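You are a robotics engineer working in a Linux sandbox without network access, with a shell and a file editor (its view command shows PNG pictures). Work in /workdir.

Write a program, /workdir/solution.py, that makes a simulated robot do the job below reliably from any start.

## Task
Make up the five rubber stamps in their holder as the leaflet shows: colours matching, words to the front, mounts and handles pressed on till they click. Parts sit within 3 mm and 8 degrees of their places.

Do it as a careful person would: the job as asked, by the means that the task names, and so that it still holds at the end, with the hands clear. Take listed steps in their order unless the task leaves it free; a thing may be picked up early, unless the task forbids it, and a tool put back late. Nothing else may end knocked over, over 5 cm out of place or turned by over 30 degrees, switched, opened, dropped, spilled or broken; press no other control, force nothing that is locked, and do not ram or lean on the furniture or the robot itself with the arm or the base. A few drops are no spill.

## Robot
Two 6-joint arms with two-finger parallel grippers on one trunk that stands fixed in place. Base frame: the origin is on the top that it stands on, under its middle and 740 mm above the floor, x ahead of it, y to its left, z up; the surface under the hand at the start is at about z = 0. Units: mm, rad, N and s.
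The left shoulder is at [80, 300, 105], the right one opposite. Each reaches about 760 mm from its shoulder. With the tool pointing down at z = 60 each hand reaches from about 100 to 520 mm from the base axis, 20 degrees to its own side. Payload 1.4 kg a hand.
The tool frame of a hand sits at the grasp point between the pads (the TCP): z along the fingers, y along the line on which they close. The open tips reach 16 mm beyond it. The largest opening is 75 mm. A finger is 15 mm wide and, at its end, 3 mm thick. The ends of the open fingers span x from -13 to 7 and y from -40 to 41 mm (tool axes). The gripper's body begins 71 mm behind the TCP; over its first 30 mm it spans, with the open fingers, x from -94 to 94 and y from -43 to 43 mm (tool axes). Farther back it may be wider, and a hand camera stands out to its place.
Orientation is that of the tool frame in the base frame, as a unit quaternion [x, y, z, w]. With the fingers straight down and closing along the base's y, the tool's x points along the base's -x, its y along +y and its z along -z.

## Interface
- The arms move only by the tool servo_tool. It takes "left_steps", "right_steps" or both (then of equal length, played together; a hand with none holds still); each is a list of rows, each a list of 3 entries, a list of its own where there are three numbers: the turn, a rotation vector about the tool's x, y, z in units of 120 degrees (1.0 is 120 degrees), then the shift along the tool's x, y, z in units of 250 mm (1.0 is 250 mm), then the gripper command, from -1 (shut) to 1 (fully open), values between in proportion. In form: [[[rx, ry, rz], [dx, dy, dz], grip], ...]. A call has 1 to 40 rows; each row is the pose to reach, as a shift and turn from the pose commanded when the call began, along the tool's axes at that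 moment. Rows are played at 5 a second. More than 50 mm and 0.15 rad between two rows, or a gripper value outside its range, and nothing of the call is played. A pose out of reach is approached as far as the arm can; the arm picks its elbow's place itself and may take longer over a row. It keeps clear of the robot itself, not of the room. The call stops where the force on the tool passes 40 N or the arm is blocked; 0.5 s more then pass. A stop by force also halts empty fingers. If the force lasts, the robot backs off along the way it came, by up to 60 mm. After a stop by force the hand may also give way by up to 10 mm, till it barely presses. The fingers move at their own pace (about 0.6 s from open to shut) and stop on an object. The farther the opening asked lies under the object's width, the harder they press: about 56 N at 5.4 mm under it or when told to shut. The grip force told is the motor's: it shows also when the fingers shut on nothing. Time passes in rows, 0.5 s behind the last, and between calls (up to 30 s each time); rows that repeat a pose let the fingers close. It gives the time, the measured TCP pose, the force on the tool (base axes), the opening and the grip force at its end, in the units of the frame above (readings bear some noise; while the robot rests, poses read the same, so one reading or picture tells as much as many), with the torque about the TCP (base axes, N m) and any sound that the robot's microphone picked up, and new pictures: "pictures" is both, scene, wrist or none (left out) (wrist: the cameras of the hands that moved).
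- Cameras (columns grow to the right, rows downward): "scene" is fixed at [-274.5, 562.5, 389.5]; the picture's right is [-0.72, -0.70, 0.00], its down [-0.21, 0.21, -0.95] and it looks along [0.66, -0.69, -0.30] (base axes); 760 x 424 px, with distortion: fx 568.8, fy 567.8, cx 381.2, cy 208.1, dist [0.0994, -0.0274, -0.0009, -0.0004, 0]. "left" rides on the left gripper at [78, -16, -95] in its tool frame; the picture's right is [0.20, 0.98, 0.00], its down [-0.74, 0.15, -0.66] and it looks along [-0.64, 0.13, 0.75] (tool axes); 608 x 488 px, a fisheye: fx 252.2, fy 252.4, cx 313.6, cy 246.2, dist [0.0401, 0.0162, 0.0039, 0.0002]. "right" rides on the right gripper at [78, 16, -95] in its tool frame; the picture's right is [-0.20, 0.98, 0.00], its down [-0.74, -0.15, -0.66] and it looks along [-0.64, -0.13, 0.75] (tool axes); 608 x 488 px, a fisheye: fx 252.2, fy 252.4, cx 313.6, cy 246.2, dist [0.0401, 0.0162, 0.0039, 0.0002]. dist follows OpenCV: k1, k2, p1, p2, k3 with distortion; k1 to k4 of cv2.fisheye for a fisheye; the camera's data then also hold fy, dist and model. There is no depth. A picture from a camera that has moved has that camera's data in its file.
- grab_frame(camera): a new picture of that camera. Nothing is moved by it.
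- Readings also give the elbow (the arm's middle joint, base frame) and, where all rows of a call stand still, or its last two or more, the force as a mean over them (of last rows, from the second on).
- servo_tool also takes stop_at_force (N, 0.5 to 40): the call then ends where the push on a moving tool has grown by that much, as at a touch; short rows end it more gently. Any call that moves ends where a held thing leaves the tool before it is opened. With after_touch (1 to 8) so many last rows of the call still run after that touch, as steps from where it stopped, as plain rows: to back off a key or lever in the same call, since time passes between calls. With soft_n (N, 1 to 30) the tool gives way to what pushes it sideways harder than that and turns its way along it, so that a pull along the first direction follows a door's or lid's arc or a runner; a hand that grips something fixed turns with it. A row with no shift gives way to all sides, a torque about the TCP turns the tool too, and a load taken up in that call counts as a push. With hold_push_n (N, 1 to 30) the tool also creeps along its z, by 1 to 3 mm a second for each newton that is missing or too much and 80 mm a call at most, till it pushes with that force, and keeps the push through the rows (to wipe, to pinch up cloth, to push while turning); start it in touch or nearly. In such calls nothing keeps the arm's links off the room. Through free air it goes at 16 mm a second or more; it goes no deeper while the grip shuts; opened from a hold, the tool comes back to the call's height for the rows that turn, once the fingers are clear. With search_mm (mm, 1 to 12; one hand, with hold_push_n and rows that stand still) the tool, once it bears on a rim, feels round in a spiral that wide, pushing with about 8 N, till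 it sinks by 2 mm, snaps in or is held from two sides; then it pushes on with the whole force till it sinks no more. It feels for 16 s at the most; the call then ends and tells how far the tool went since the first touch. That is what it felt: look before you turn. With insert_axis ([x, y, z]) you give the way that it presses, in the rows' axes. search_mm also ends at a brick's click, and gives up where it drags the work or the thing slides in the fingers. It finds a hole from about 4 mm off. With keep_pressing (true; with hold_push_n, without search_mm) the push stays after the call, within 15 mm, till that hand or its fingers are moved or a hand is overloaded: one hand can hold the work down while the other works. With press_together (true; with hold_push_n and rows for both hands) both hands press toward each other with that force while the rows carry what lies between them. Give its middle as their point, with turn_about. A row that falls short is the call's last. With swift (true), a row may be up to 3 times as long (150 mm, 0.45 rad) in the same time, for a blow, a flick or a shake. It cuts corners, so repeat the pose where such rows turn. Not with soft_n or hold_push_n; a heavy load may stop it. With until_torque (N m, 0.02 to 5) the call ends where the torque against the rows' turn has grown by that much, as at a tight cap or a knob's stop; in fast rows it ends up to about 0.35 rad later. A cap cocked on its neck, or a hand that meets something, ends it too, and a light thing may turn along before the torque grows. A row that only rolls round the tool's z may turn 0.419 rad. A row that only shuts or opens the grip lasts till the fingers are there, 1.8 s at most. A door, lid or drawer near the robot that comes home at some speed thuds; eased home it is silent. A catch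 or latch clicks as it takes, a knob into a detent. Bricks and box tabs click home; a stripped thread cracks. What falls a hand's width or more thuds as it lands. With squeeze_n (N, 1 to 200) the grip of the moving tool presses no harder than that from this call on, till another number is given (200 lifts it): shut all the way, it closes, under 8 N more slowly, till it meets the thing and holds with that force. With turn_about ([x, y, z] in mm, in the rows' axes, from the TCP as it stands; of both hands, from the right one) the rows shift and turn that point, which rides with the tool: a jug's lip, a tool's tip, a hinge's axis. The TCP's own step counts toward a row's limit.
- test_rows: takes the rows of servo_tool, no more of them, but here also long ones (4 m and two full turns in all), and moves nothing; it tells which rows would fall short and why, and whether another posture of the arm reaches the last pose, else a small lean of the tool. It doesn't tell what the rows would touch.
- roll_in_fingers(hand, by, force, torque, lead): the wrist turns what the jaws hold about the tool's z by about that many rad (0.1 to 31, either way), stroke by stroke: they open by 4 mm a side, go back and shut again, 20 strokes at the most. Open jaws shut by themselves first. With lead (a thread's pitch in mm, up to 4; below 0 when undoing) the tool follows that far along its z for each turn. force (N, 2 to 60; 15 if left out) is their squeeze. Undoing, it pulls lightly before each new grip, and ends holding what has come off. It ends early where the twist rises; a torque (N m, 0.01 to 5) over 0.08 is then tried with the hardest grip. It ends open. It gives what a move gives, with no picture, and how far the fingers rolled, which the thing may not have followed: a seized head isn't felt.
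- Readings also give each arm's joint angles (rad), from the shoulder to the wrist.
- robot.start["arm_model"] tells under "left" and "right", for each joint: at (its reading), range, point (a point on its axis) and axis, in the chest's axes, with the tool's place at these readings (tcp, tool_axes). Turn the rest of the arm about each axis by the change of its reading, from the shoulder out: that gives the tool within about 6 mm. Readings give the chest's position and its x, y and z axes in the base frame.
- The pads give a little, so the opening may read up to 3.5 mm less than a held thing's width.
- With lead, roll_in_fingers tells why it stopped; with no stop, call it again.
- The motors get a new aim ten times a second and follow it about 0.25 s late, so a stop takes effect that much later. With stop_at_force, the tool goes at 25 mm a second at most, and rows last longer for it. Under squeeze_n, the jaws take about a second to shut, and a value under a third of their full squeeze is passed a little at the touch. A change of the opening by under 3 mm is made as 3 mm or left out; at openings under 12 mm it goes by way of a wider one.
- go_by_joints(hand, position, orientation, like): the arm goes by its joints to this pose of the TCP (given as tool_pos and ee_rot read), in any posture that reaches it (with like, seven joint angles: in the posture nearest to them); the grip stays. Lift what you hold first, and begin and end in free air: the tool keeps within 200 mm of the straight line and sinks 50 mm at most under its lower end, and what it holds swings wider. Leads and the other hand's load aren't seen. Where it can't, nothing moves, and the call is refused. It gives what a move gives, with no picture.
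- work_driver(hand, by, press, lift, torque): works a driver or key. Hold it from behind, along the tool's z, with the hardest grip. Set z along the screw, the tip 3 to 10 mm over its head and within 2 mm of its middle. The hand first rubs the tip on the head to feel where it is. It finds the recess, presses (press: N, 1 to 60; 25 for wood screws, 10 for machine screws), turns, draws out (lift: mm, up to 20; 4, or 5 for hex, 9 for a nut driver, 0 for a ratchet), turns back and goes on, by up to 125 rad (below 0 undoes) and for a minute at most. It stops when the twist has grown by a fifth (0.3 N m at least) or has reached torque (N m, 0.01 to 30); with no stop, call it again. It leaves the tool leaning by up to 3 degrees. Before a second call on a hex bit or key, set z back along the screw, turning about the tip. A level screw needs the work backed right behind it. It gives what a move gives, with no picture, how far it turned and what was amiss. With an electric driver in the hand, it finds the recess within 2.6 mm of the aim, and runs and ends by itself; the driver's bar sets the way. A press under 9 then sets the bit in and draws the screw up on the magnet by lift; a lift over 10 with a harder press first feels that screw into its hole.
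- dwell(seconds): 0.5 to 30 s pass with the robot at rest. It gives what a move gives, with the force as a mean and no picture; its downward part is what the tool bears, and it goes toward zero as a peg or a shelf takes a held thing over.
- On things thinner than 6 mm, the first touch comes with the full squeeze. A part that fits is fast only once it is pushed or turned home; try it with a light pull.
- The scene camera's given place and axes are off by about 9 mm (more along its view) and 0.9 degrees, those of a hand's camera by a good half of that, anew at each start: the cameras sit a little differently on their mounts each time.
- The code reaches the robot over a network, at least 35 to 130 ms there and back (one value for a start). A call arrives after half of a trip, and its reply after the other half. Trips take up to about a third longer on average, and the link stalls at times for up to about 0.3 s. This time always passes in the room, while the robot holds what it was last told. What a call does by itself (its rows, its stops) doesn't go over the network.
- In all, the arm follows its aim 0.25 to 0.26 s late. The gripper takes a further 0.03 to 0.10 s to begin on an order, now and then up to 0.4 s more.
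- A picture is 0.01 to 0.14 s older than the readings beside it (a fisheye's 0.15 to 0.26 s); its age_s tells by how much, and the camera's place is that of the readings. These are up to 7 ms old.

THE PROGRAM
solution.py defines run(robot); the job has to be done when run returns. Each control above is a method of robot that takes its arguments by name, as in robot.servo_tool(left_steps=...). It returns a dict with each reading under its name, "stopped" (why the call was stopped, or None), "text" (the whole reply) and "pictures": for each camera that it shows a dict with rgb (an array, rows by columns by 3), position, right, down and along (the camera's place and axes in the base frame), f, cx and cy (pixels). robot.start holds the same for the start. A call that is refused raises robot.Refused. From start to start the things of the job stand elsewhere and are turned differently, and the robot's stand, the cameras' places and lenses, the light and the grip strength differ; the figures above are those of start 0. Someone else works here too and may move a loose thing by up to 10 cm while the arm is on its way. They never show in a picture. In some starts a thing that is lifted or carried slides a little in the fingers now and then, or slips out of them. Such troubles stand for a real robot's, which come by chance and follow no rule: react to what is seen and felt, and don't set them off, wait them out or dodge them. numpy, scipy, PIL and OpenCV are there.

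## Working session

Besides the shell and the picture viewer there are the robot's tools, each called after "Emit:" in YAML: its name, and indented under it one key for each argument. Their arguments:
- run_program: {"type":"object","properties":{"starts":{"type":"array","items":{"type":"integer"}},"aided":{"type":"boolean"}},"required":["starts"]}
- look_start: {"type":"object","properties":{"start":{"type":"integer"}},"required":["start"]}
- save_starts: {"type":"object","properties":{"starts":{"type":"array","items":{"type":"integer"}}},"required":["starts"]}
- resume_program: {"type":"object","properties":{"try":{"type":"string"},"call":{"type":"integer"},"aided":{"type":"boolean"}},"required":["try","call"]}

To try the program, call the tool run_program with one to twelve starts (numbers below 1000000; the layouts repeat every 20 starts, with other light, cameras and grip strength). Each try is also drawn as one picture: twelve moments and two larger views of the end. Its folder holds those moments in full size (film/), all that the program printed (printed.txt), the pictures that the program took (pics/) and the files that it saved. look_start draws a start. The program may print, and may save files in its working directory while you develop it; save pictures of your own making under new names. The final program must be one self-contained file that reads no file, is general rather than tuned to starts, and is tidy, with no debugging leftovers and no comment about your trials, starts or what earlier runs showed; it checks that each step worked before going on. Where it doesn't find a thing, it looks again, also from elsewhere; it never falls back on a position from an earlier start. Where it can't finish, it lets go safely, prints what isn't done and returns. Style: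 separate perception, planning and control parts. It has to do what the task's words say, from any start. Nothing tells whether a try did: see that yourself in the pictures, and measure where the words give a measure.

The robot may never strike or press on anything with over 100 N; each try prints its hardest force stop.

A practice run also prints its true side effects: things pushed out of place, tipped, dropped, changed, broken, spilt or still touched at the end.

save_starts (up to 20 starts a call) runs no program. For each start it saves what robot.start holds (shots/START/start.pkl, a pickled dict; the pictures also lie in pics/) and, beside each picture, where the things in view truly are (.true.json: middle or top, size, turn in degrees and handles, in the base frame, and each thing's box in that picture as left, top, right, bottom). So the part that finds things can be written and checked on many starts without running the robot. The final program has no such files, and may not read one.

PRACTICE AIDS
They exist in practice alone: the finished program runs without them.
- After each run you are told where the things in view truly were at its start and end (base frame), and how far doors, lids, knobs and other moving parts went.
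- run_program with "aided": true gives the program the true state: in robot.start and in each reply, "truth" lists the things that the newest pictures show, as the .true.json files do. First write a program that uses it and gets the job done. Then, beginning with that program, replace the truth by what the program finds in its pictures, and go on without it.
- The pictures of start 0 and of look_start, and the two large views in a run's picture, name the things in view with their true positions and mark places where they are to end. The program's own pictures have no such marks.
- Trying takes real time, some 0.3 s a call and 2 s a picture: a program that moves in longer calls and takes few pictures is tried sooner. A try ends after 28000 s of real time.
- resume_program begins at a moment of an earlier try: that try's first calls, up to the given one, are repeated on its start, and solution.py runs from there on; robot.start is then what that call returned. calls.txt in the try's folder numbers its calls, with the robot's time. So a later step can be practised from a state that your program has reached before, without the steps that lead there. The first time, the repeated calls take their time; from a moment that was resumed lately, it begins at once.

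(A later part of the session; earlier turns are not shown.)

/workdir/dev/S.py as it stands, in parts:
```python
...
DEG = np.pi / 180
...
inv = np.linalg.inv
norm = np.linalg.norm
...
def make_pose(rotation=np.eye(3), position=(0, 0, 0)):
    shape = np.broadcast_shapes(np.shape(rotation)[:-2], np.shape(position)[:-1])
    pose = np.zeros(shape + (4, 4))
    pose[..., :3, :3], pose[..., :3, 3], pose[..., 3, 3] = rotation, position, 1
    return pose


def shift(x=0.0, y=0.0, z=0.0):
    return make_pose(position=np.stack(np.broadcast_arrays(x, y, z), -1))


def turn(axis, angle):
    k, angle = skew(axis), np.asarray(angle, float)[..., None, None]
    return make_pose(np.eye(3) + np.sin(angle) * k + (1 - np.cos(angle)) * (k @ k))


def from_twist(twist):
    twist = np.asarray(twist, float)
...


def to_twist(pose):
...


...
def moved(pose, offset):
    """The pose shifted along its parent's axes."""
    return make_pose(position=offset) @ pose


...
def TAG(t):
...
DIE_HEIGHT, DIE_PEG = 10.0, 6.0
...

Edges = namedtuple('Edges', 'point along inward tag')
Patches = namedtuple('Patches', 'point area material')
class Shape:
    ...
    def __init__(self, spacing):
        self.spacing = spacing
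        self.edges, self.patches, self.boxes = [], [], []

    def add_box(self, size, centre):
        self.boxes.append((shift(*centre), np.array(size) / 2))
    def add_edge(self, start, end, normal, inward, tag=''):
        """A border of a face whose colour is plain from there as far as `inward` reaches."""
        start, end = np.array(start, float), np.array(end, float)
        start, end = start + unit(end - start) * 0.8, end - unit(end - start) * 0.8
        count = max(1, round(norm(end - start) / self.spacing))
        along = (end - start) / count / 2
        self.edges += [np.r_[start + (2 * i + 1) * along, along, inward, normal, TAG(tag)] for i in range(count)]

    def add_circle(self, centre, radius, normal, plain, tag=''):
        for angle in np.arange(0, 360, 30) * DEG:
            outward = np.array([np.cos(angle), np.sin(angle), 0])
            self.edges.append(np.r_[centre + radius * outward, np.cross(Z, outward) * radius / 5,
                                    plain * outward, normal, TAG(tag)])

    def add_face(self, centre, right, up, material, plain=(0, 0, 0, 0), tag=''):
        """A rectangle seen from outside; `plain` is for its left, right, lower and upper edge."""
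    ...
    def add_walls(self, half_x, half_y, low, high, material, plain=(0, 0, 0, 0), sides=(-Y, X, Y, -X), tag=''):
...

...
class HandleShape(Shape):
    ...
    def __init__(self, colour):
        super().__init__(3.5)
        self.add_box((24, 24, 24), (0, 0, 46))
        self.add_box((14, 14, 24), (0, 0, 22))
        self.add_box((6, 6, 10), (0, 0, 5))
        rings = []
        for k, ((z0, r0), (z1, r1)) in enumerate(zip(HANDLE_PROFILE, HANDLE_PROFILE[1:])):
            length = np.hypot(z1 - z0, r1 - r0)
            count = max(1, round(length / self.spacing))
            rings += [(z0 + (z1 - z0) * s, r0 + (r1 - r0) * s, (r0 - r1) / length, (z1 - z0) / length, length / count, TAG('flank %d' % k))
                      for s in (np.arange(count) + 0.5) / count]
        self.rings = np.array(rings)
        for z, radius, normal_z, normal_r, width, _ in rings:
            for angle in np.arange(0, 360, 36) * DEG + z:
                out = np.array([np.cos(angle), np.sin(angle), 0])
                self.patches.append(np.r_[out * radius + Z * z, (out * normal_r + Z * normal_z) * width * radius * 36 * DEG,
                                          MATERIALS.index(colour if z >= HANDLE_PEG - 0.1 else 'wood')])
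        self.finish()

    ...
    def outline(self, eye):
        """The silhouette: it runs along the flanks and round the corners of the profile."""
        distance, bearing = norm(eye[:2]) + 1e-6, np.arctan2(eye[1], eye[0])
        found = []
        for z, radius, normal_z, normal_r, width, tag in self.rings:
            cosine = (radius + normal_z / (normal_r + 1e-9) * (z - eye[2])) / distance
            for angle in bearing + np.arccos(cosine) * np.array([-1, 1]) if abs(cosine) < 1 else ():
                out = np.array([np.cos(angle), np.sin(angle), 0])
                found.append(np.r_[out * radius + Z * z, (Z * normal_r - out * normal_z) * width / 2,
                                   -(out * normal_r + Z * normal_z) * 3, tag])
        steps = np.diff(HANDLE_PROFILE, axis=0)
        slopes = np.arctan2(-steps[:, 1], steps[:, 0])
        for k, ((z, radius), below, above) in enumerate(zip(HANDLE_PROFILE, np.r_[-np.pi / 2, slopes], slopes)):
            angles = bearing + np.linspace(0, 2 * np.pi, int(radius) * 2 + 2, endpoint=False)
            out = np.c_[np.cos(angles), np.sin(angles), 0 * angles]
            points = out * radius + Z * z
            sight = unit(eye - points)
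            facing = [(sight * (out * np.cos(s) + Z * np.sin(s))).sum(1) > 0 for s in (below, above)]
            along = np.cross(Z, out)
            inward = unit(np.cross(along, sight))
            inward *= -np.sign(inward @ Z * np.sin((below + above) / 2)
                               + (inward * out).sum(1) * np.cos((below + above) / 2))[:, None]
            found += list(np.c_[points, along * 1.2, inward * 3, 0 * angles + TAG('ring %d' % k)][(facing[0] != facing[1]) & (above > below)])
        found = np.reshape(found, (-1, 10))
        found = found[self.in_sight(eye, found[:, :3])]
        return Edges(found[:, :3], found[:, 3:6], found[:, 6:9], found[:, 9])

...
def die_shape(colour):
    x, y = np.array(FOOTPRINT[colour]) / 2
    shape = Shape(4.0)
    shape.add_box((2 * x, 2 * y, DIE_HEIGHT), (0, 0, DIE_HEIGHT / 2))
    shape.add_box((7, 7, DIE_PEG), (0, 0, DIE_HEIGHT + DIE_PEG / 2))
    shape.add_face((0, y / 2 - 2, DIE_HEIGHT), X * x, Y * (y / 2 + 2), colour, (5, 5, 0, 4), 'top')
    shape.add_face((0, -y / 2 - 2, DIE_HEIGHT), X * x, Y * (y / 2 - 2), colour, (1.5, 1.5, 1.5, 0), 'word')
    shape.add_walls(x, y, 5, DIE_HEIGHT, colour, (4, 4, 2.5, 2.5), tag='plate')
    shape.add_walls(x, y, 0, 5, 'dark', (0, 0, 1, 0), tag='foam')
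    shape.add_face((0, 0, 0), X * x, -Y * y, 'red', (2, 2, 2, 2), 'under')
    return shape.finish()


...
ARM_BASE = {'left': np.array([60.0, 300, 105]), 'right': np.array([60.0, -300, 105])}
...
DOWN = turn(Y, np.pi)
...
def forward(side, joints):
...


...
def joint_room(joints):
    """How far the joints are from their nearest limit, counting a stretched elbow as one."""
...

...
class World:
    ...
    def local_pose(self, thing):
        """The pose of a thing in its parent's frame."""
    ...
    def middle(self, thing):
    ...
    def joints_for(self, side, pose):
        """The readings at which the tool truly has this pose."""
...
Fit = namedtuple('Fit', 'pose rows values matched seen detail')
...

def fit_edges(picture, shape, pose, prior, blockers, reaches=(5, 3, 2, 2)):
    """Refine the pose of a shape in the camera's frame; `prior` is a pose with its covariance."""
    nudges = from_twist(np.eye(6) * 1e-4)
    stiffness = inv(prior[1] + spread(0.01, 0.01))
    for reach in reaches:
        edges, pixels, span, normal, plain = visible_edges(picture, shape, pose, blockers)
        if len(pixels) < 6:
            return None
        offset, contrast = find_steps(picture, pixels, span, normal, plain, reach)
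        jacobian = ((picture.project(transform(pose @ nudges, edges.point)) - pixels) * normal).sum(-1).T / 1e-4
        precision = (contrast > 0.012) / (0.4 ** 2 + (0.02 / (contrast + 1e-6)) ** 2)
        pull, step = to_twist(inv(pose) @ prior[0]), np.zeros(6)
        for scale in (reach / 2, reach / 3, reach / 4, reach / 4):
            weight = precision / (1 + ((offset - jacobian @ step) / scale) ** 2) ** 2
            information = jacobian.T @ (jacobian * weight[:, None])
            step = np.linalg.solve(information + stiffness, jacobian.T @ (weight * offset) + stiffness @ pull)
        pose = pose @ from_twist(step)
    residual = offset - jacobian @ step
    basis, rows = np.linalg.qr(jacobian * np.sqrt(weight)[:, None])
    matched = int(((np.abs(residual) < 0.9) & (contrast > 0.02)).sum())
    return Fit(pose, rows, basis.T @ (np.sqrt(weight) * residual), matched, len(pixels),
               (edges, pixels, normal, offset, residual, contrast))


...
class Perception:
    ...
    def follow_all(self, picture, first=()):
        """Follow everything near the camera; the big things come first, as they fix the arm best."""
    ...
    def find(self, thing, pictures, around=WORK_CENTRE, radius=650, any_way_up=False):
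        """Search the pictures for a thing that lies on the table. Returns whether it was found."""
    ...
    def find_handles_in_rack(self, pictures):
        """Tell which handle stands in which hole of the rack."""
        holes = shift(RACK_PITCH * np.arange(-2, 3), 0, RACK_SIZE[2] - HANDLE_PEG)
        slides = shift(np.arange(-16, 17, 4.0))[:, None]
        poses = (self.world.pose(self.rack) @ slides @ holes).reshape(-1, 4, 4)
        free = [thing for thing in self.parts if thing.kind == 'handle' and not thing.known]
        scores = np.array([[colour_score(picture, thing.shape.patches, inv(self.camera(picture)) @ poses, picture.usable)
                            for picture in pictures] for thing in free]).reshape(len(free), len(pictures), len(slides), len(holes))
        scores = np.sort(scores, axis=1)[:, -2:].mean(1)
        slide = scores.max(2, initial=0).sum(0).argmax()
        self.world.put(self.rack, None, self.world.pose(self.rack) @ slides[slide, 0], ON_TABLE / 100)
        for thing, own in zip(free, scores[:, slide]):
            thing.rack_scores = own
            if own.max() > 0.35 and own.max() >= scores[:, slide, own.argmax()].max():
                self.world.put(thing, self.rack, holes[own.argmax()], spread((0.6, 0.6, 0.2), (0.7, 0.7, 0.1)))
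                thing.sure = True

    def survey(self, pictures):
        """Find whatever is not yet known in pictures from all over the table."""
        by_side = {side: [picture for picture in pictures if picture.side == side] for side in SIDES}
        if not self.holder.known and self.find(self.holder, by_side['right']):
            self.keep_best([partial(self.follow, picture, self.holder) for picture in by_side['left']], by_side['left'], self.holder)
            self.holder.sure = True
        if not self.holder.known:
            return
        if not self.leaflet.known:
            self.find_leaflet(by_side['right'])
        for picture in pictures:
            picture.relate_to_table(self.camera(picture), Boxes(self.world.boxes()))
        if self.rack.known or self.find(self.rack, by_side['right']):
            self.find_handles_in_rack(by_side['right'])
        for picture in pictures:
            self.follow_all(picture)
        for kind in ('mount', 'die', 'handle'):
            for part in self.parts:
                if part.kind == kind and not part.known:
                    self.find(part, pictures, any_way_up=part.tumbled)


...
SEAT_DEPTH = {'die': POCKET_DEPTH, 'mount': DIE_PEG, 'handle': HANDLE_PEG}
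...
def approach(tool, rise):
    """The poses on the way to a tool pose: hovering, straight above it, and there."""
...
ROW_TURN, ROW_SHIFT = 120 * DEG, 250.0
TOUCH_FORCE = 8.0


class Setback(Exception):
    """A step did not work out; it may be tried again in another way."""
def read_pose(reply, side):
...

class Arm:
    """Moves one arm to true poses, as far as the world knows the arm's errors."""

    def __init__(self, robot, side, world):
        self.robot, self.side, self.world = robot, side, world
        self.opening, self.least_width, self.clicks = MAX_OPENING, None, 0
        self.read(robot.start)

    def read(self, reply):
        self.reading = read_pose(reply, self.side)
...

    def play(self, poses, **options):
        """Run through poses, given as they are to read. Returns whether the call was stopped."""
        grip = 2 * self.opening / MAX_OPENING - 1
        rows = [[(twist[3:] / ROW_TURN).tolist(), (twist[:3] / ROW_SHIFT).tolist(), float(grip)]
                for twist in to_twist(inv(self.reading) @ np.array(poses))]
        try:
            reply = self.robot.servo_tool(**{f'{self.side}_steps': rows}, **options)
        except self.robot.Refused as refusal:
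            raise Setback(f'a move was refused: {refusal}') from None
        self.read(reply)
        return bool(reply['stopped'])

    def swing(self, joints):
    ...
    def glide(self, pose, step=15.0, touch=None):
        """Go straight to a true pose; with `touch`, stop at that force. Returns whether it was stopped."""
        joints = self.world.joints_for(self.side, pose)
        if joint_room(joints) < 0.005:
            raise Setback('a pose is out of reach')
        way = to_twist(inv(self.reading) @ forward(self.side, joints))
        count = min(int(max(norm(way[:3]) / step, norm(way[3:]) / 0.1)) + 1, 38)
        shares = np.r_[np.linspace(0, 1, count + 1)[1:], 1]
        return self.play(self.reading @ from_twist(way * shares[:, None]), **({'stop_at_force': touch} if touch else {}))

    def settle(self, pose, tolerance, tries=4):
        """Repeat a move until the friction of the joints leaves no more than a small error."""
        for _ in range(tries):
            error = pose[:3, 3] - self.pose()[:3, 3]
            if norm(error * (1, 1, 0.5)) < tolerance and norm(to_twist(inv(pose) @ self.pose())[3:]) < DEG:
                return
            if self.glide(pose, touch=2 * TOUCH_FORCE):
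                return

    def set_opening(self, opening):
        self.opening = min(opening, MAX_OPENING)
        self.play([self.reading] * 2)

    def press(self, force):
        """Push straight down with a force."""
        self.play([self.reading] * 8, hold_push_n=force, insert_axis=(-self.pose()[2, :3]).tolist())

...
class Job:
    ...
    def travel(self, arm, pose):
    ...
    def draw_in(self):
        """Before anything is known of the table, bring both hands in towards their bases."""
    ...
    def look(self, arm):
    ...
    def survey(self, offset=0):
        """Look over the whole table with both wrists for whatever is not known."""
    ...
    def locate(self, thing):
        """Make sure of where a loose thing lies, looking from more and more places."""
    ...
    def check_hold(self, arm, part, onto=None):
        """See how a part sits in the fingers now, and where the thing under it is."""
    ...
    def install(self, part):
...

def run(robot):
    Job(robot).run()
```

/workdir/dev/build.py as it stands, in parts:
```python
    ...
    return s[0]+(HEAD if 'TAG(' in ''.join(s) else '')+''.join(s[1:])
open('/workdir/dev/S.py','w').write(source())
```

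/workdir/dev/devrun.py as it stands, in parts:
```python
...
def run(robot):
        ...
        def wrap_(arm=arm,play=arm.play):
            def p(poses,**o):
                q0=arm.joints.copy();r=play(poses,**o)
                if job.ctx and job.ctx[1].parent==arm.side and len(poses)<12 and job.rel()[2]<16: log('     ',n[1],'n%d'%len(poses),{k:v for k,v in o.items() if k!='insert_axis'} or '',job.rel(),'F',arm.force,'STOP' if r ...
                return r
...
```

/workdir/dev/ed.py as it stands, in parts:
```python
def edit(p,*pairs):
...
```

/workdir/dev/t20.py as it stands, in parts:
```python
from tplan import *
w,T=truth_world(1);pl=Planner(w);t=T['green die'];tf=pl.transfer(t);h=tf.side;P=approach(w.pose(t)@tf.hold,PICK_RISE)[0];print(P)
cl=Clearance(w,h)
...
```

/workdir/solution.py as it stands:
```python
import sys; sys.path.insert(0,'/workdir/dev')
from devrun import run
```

View /workdir/pics/m.png

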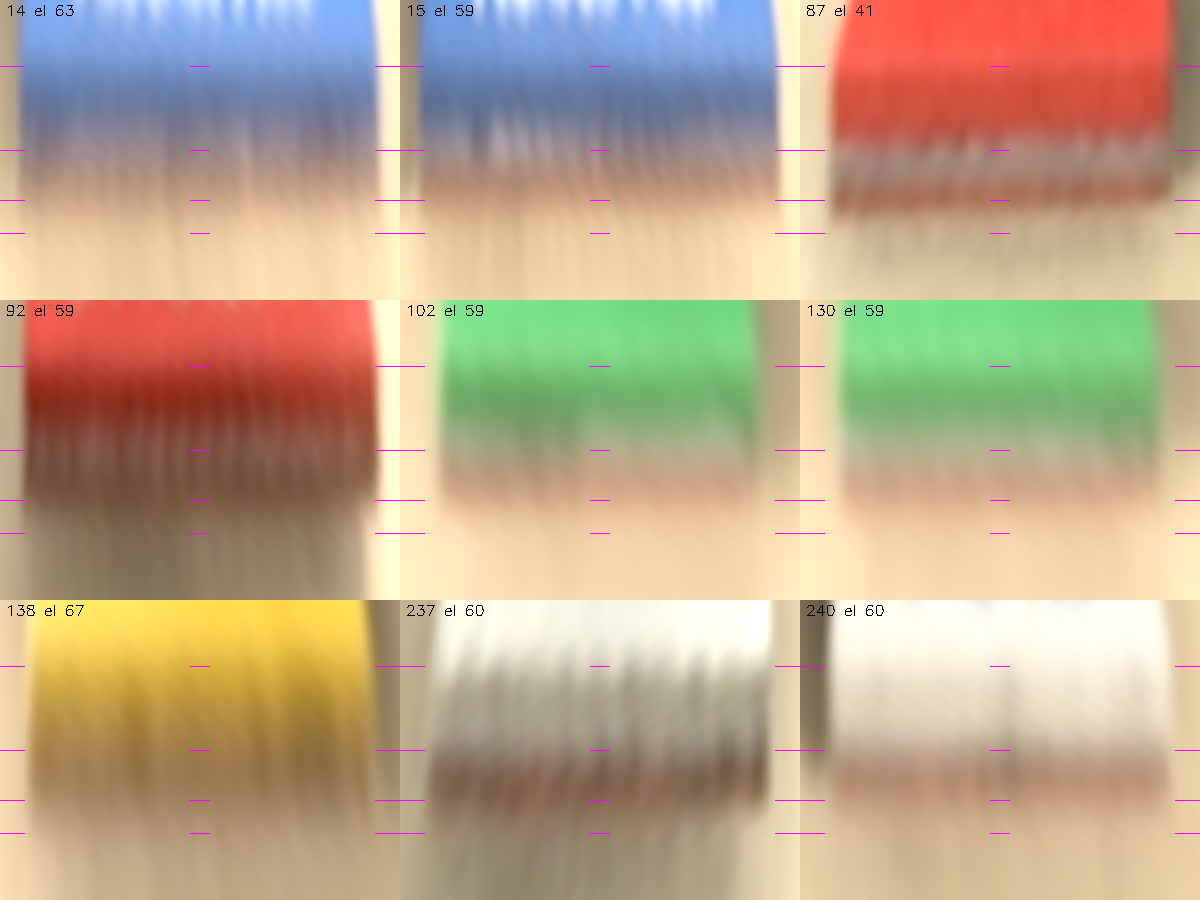

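```bash
cd /workdir/dev; cat ed.py; cat build.py; cat > /tmp/e1.py <<'E'
import sys;sys.path.insert(0,'/workdir/dev')
from ed import *
edit('b_shapes',
("""    shape.add_walls(x, y, 5, DIE_HEIGHT, colour, (4, 4, 2.5, 2.5), tag='plate')
    shape.add_walls(x, y, 0, 5, 'dark', (0, 0, 1, 0), tag='foam')
    shape.add_face((0, 0, 0), X * x, -Y * y, 'red', (2, 2, 2, 2), 'under')
""","""    shape.add_walls(x, y, 6, DIE_HEIGHT, colour, (4, 4, 2.5, 2.5), tag='plate')
    shape.add_walls(x, y, 1.5, 3.5, 'red', (0, 0, 1.2, 0), tag='rubber')
    shape.add_face((0, 0, 1.5), X * x, -Y * y, 'red', (2, 2, 2, 2), 'under')
"""),
("Edges = namedtuple('Edges', 'point along inward tag')","Edges = namedtuple('Edges', 'point along inward line')"),
("""        self.edges += [np.r_[start + (2 * i + 1) * along, along, inward, normal, TAG(tag)] for i in range(count)]
""","""        line = len(self.edges)
        self.edges += [np.r_[start + (2 * i + 1) * along, along, inward, normal, line] for i in range(count)]
        self.tags[line] = tag
"""),
("""        self.edges, self.patches, self.boxes = [], [], []
""","""        self.edges, self.patches, self.boxes = [], [], []
        self.tags = {}
"""),
("""        for angle in np.arange(0, 360, 30) * DEG:
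            outward = np.array([np.cos(angle), np.sin(angle), 0])
            self.edges.append(np.r_[centre + radius * outward, np.cross(Z, outward) * radius / 5,
                                    plain * outward, normal, TAG(tag)])
""","""        line = len(self.edges)
        self.tags[line] = tag
        for angle in np.arange(0, 360, 30) * DEG:
            outward = np.array([np.cos(angle), np.sin(angle), 0])
            self.edges.append(np.r_[centre + radius * outward, np.cross(Z, outward) * radius / 5, plain * outward, normal, line])
"""),
("length / count, TAG('flank %d' % k))","length / count, k)"),
("for z, radius, normal_z, normal_r, width, tag in self.rings:","for z, radius, normal_z, normal_r, width, line in self.rings:"),
("-(out * normal_r + Z * normal_z) * 3, tag])","-(out * normal_r + Z * normal_z) * 3, line])"),
("0 * angles + TAG('ring %d' % k)]","0 * angles + k]"),
)
edit('e_vision',
("""        pull, step = to_twist(inv(pose) @ prior[0]), np.zeros(6)
        for scale in (reach / 2, reach / 3, reach / 4, reach / 4):
            weight = precision / (1 + ((offset - jacobian @ step) / scale) ** 2) ** 2
            information = jacobian.T @ (jacobian * weight[:, None])
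            step = np.linalg.solve(information + stiffness, jacobian.T @ (weight * offset) + stiffness @ pull)
        pose = pose @ from_twist(step)
    residual = offset - jacobian @ step
    basis, rows = np.linalg.qr(jacobian * np.sqrt(weight)[:, None])
    matched = int(((np.abs(residual) < 0.9) & (contrast > 0.02)).sum())
    return Fit(pose, rows, basis.T @ (np.sqrt(weight) * residual), matched, len(pixels),
""","""        pull, step = to_twist(inv(pose) @ prior[0]), np.zeros(6)
        for scale in (reach / 2, reach / 3, reach / 3, reach / 3):
            weight = precision / (1 + ((offset - jacobian @ step) / scale) ** 2) ** 2
            system = whiten(np.c_[jacobian, offset], weight, edges.line, 0.25 + 0.6 / plain)
            rows, values = system[:, :6], system[:, 6]
            step = np.linalg.solve(rows.T @ rows + stiffness, rows.T @ values + stiffness @ pull)
        pose = pose @ from_twist(step)
    residual = offset - jacobian @ step
    basis, square = np.linalg.qr(rows)
    matched = int(((np.abs(residual) < 1.0) & (contrast > 0.02)).sum())
    return Fit(pose, square, basis.T @ (values - rows @ step), matched, len(pixels),
"""),
("""def fit_edges(""","""def whiten(system, weight, line, bias):
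    \"\"\"Scale equations to unit noise, where all those of one line also share an error of the size `bias`.\"\"\"
    member = (line == np.unique(line)[:, None]) * weight
    total = member.sum(1, keepdims=True) + 1e-9
    shared = (1 - 1 / np.sqrt(1 + member @ bias[:, None] ** 2)) * (member @ system) / total
    return (system - shared[np.unique(line, return_inverse=True)[1]]) * np.sqrt(weight)[:, None]


def fit_edges("""))
edit('f_perception',
("""        free = [thing for thing in self.parts if thing.kind == 'handle' and not thing.known]
""","""        free = [thing for thing in self.parts if thing.kind == 'handle' and not thing.known]
"""),
("""        if self.rack.known or self.find(self.rack, by_side['right']):
            self.find_handles_in_rack""","""        if not self.rack.known and self.find(self.rack, by_side['right']):
            self.find_handles_in_rack"""))
edit('h_control',
("TOUCH_FORCE = 8.0\n","TOUCH_FORCE = 8.0\nJOINT_SLACK = np.array([0.6, 1.0, 0.9, 0.7, 0.5, 0.6]) * DEG\n"),
("""        self.read(robot.start)
""","""        self.read(robot.start)
        self.aim = self.reading
"""),
("""    def play(self, poses, **options):
        \"\"\"Run through poses, given as they are to read. Returns whether the call was stopped.\"\"\"
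""","""    def play(self, poses, bearing_on=False, **options):
        \"\"\"Run through poses, given as they are to read. Returns whether the call was stopped.

        What the arm falls short by is made up in the next move, unless it may be `bearing_on` something.
        \"\"\"
"""),
("to_twist(inv(self.reading) @ np.array(poses))]","to_twist(inv(self.aim) @ np.array(poses))]"),
("""        self.read(reply)
        return bool(reply['stopped'])
""","""        self.aim = poses[-1] if bearing_on and not reply['stopped'] else read_pose(reply, self.side)
        self.read(reply)
        return bool(reply['stopped'])
"""),
("""    def settle(self""","""    def descend(self, pose, start, end, **options):
        \"\"\"Come straight down between two heights over a true pose. Returns whether it was stopped.

        Every joint backs off first, so that friction and play always leave it on the same side.
        \"\"\"
        heights = np.r_[start + 5, np.arange(start, end, -1.5), end, end]
        high, *path = self.world.joints_for(self.side, moved(pose, Z * heights[:, None]))
        if joint_room(np.array([high, *path])).min() < 0.005:
            raise Setback('a pose is out of reach')
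        back = (high - path[0]) * (0, 1, 1, 1, 0, 0)
        back = np.where(back > 0, 1, -1) * np.maximum(np.abs(back), JOINT_SLACK)
        poses = forward(self.side, np.r_[path[0] + back * np.c_[[1, 1, 2 / 3, 1 / 3]], path])
        clear = moved(self.aim, Z * max(poses[0, 2, 3] - self.aim[2, 3], 0))
        return self.play([*line_between(self.aim, clear, 6), *line_between(clear, poses[0], 15), *poses[1:]], **options)

    def settle(self"""),
("""        way = to_twist(inv(self.reading) @ forward(self.side, joints))
        count = min(int(max(norm(way[:3]) / step, norm(way[3:]) / 0.1)) + 1, 38)
        shares = np.r_[np.linspace(0, 1, count + 1)[1:], 1]
        return self.play(self.reading @ from_twist(way * shares[:, None]), **({'stop_at_force': touch} if touch else {}))
""","""        poses = line_between(self.aim, forward(self.side, joints), step)
        return self.play([*poses, poses[-1]], **({'stop_at_force': touch} if touch else {}))
"""),
("""class Arm:""","""def line_between(start, end, step):
    way = to_twist(inv(start) @ end)
    count = int(max(norm(way[:3]) / step, norm(way[3:]) / 0.1)) + 1
    return start @ from_twist(way * np.linspace(0, 1, count + 1)[1:, None])


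class Arm:"""),
("self.play([self.reading] * 2)","self.play([self.aim] * 2, bearing_on=True)"),
("self.play([self.reading] * 8, hold","self.play([self.aim] * 8, hold"),
)
E
python /tmp/e1.py && python build.py && grep -n "TAG" S.py | head
```

```text
def edit(p,*pairs):
    p=p if p.startswith('/') else '/workdir/src/'+p;s=open(p).read()
    for a,b in pairs:
        assert s.count(a)==1,(p,a,s.count(a))
        s=s.replace(a,b)
    open(p,'w').write(s)
def between(p,a,b,new):
    p=p if p.startswith('/') else '/workdir/src/'+p;s=open(p).read()
    assert s.count(a)==1,(a,s.count(a));i=s.index(a);j=s.index(b,i)
    open(p,'w').write(s[:i]+new+s[j:])
import glob,re,sys
HEAD='''
TAGS=[]
def TAG(t):
    if t not in TAGS: TAGS.append(t)
    return TAGS.index(t)
'''
def source():
    fs=sorted(glob.glob('/workdir/src/[a-z]_*.py'));s=[open(f).read() for f in fs]
    return s[0]+(HEAD if 'TAG(' in ''.join(s) else '')+''.join(s[1:])
open('/workdir/dev/S.py','w').write(source())Traceback (most recent call last):
  File "/tmp/e1.py", line 3, in <module>
    edit('b_shapes',
    ~~~~^^^^^^^^^^^^
    ("""    shape.add_walls(x, y, 5, DIE_HEIGHT, colour, (4, 4, 2.5, 2.5), tag='plate')
    ^^^^^^^^^^^^^^^^^^^^^^^^^^^^^^^^^^^^^^^^^^^^^^^^^^^^^^^^^^^^^^^^^^^^^^^^^^^^^^^^^^^
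    ...<29 lines>...
    ("0 * angles + TAG('ring %d' % k)]","0 * angles + k]"),
    ^^^^^^^^^^^^^^^^^^^^^^^^^^^^^^^^^^^^^^^^^^^^^^^^^^^^^^^
    )
    ^
  File "/workdir/dev/ed.py", line 2, in edit
    p=p if p.startswith('/') else '/workdir/src/'+p;s=open(p).read()
                                                      ~~~~^^^
FileNotFoundError: [Errno 2] No such file or directory: '/workdir/src/b_shapes'
```

```bash
cd /workdir/dev; sed -i "s#'/workdir/src/'+p;#'/workdir/src/'+p.replace('.py','')+'.py';#" ed.py; python /tmp/e1.py && python build.py && grep -c "TAG" S.py
cat > exp3.py <<'E'
"""probe capture regions with the one-way approach"""
import devrun
from common import *
def seat(s,arm,part,onto,goal):
    log=S.LOG;depth=SEAT_DEPTH[part.kind];w=s.world
    tool=lambda dx=0,dy=0:w.pose(onto)@goal@shift(dx,dy)@inv(w.local_pose(part))
    rel=lambda:(to_twist(inv(w.pose(onto)@goal)@w.pose(part))/[1,1,1,DEG,DEG,DEG]).round(2)
    s.travel(arm,approach(tool(),depth+10)[0]);s.check_hold(arm,part,onto)
    for i in range(3):
        arm.descend(tool(),depth+7,depth+3);log('  free',rel())
        if i: s.check_hold(arm,part,onto)
    arm.descend(tool(),depth+7,depth+3);log('  free',rel())
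    res=[];pitch=.7 if part.kind!='handle' else 1.2
    for dy in np.arange(-2,3)*pitch:
        row=''
        for dx in np.arange(-2,3)*pitch:
            arm.descend(tool(dx,dy),depth+3,depth-5.5,bearing_on=True);r=rel();res.append((dx,dy,r,arm.force))
            row+=' %4.1f(%4.1f %4.1f|%3.1f)'%(r[2],r[0]-dx,r[1]-dy,arm.force[2])
        log('  dy %4.1f'%dy,row)
    pickle.dump(res,open('probe_%s.pkl'%part.name.replace(' ','_'),'wb'))
    arm.descend(tool(),depth+7,depth+3);log('  free',rel());s.check_hold(arm,part,onto)
    ok=np.array([r[:2] for r in res if r[2][2]<depth-3]).reshape(-1,2)
    for k in range(8):
        c=(ok.mean(0) if len(ok) else np.zeros(2))+np.random.normal(0,.3*k**.5,2)
        arm.descend(tool(*c),depth+3,-1,bearing_on=True);log('  final',c,rel(),arm.force)
        if rel()[2]<depth-3: return
    raise Setback('no')
def run_(s):
    s.draw_in();s.survey();by={t.name:t for t in s.world.things};arm=s.arms['right']
    for name in ('green die','blue die','green mount'):
        t=by[name];s.cur=name;s.locate(t);spot=s.world.middle(t);b=np.arctan2(*(spot-ARM_BASE['right'])[1::-1])
        for sw,lean,z in ((0,44,45),(25,40,40),(-25,40,40)):
            pose=make_pose(position=spot*(1,1,0)+Z*z)@turn(Z,b+sw*DEG)@turn(Y,-lean*DEG)@DOWN
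            with suppress(Setback): s.travel(arm,pose);s.perception.follow_all(s.look(arm),[t])
    for name in ('blue die','green die','yellow die','green mount','blue mount','green handle'):
        s.install(by[name])
def press(s,force):
    s.play([s.aim]*8,hold_push_n=force,insert_axis=(-s.pose()[2,:3]).tolist());S.LOG('  press',force,s.force,s.pose()[:3,3].round(1),[l for l in s.robot.__class__.last['text'].split('\n') if not l.startswith(('left','right','chest'))])
S.Job.seat=seat;S.Job.run=run_;S.Arm.press=press;devrun.CALLS=False
run=devrun.run
E
sed -i "s/if job.ctx and job.ctx\[1\].parent==arm.side and len(poses)<12 and job.rel()\[2\]<16/if CALLS and job.ctx and job.ctx[1].parent==arm.side and job.rel()[2]<16/; s/^def run(robot):/CALLS=True\ndef run(robot):/" devrun.py
cat ../solution.py; sed -i 's/from devrun import run/from exp3 import run/' ../solution.py
```

```text
3
import sys; sys.path.insert(0,'/workdir/dev')
from devrun import run
```

Emit:
run_program:
  starts: [8]

```text
start 8: the program ran to its end; ended at 1357 s after 678 calls; force stops 3, the hardest at 40 N; side effects: none; picture: runs/013_start8/film.png
truly, at the start (base frame, mm): stamp holder middle [313.0, -199.0, 10.0], turned -90.0 degrees; blue stamp die middle [198.0, -47.0, 8.0], turned 48.0 degrees; red stamp die middle [476.0, 103.0, 8.0], turned -69.0 degrees; green stamp die middle [189.0, -210.0, 8.0], turned 125.0 degrees; yellow stamp die middle [273.0, 101.0, 8.0], turned 129.0 degrees; white stamp die middle [426.0, 213.0, 8.0], turned 116.0 degrees; received stamp mount middle [529.0, -459.0, 9.0], turned -125.0 degrees; blue stamp handle middle [409.0, -340.0, 35.0], turned -95.0 degrees; urgent stamp mount middle [401.0, -573.0, 9.0], turned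 -82.0 degrees; red stamp handle middle [426.0, -155.0, 35.0], turned -95.0 degrees; copy stamp mount middle [244.0, -513.0, 9.0], turned -69.0 degrees; green stamp handle middle [403.0, -402.0, 35.0], turned -95.0 degrees; paid stamp mount middle [441.0, -475.0, 9.0], turned -56.0 degrees; yellow stamp handle middle [421.0, -217.0, 35.0], turned -95.0 degrees; void stamp mount middle [307.0, -551.0, 9.0], turned -84.0 degrees; white stamp handle middle [415.0, -278.0, 35.0], turned -95.0 degrees
truly, at the end (base frame, mm): stamp holder middle [313.0, -199.0, 10.0], turned -90.0 degrees; blue stamp die middle [312.0, -72.0, 24.0], turned -89.0 degrees; red stamp die middle [476.0, 103.0, 8.0], turned -69.0 degrees; green stamp die middle [312.0, -214.0, 24.0], turned -90.0 degrees; yellow stamp die middle [313.0, -278.0, 24.0], turned -91.0 degrees; white stamp die middle [426.0, 213.0, 8.0], turned 116.0 degrees; received stamp mount middle [312.0, -72.0, 35.0], turned -89.0 degrees; blue stamp handle middle [409.0, -340.0, 35.0], turned -95.0 degrees; urgent stamp mount middle [401.0, -573.0, 9.0], turned -82.0 degrees; red stamp handle middle [426.0, -155.0, 35.0], turned -96.0 degrees; copy stamp mount middle [312.0, -214.0, 35.0], turned -91.0 degrees; green stamp handle middle [312.0, -214.0, 63.0], turned -106.0 degrees; paid stamp mount middle [441.0, -475.0, 9.0], turned -56.0 degrees; yellow stamp handle middle [421.0, -217.0, 35.0], turned -96.0 degrees; void stamp mount middle [307.0, -551.0, 9.0], turned -84.0 degrees; handle block middle [415.0, -278.0, 8.0], turned -96.0 degrees
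yellow die: no
yellow die: it is not to be found
yellow die: it is not to be found
yellow die: it is not to be found
real 696 calls 678 looks 125
```

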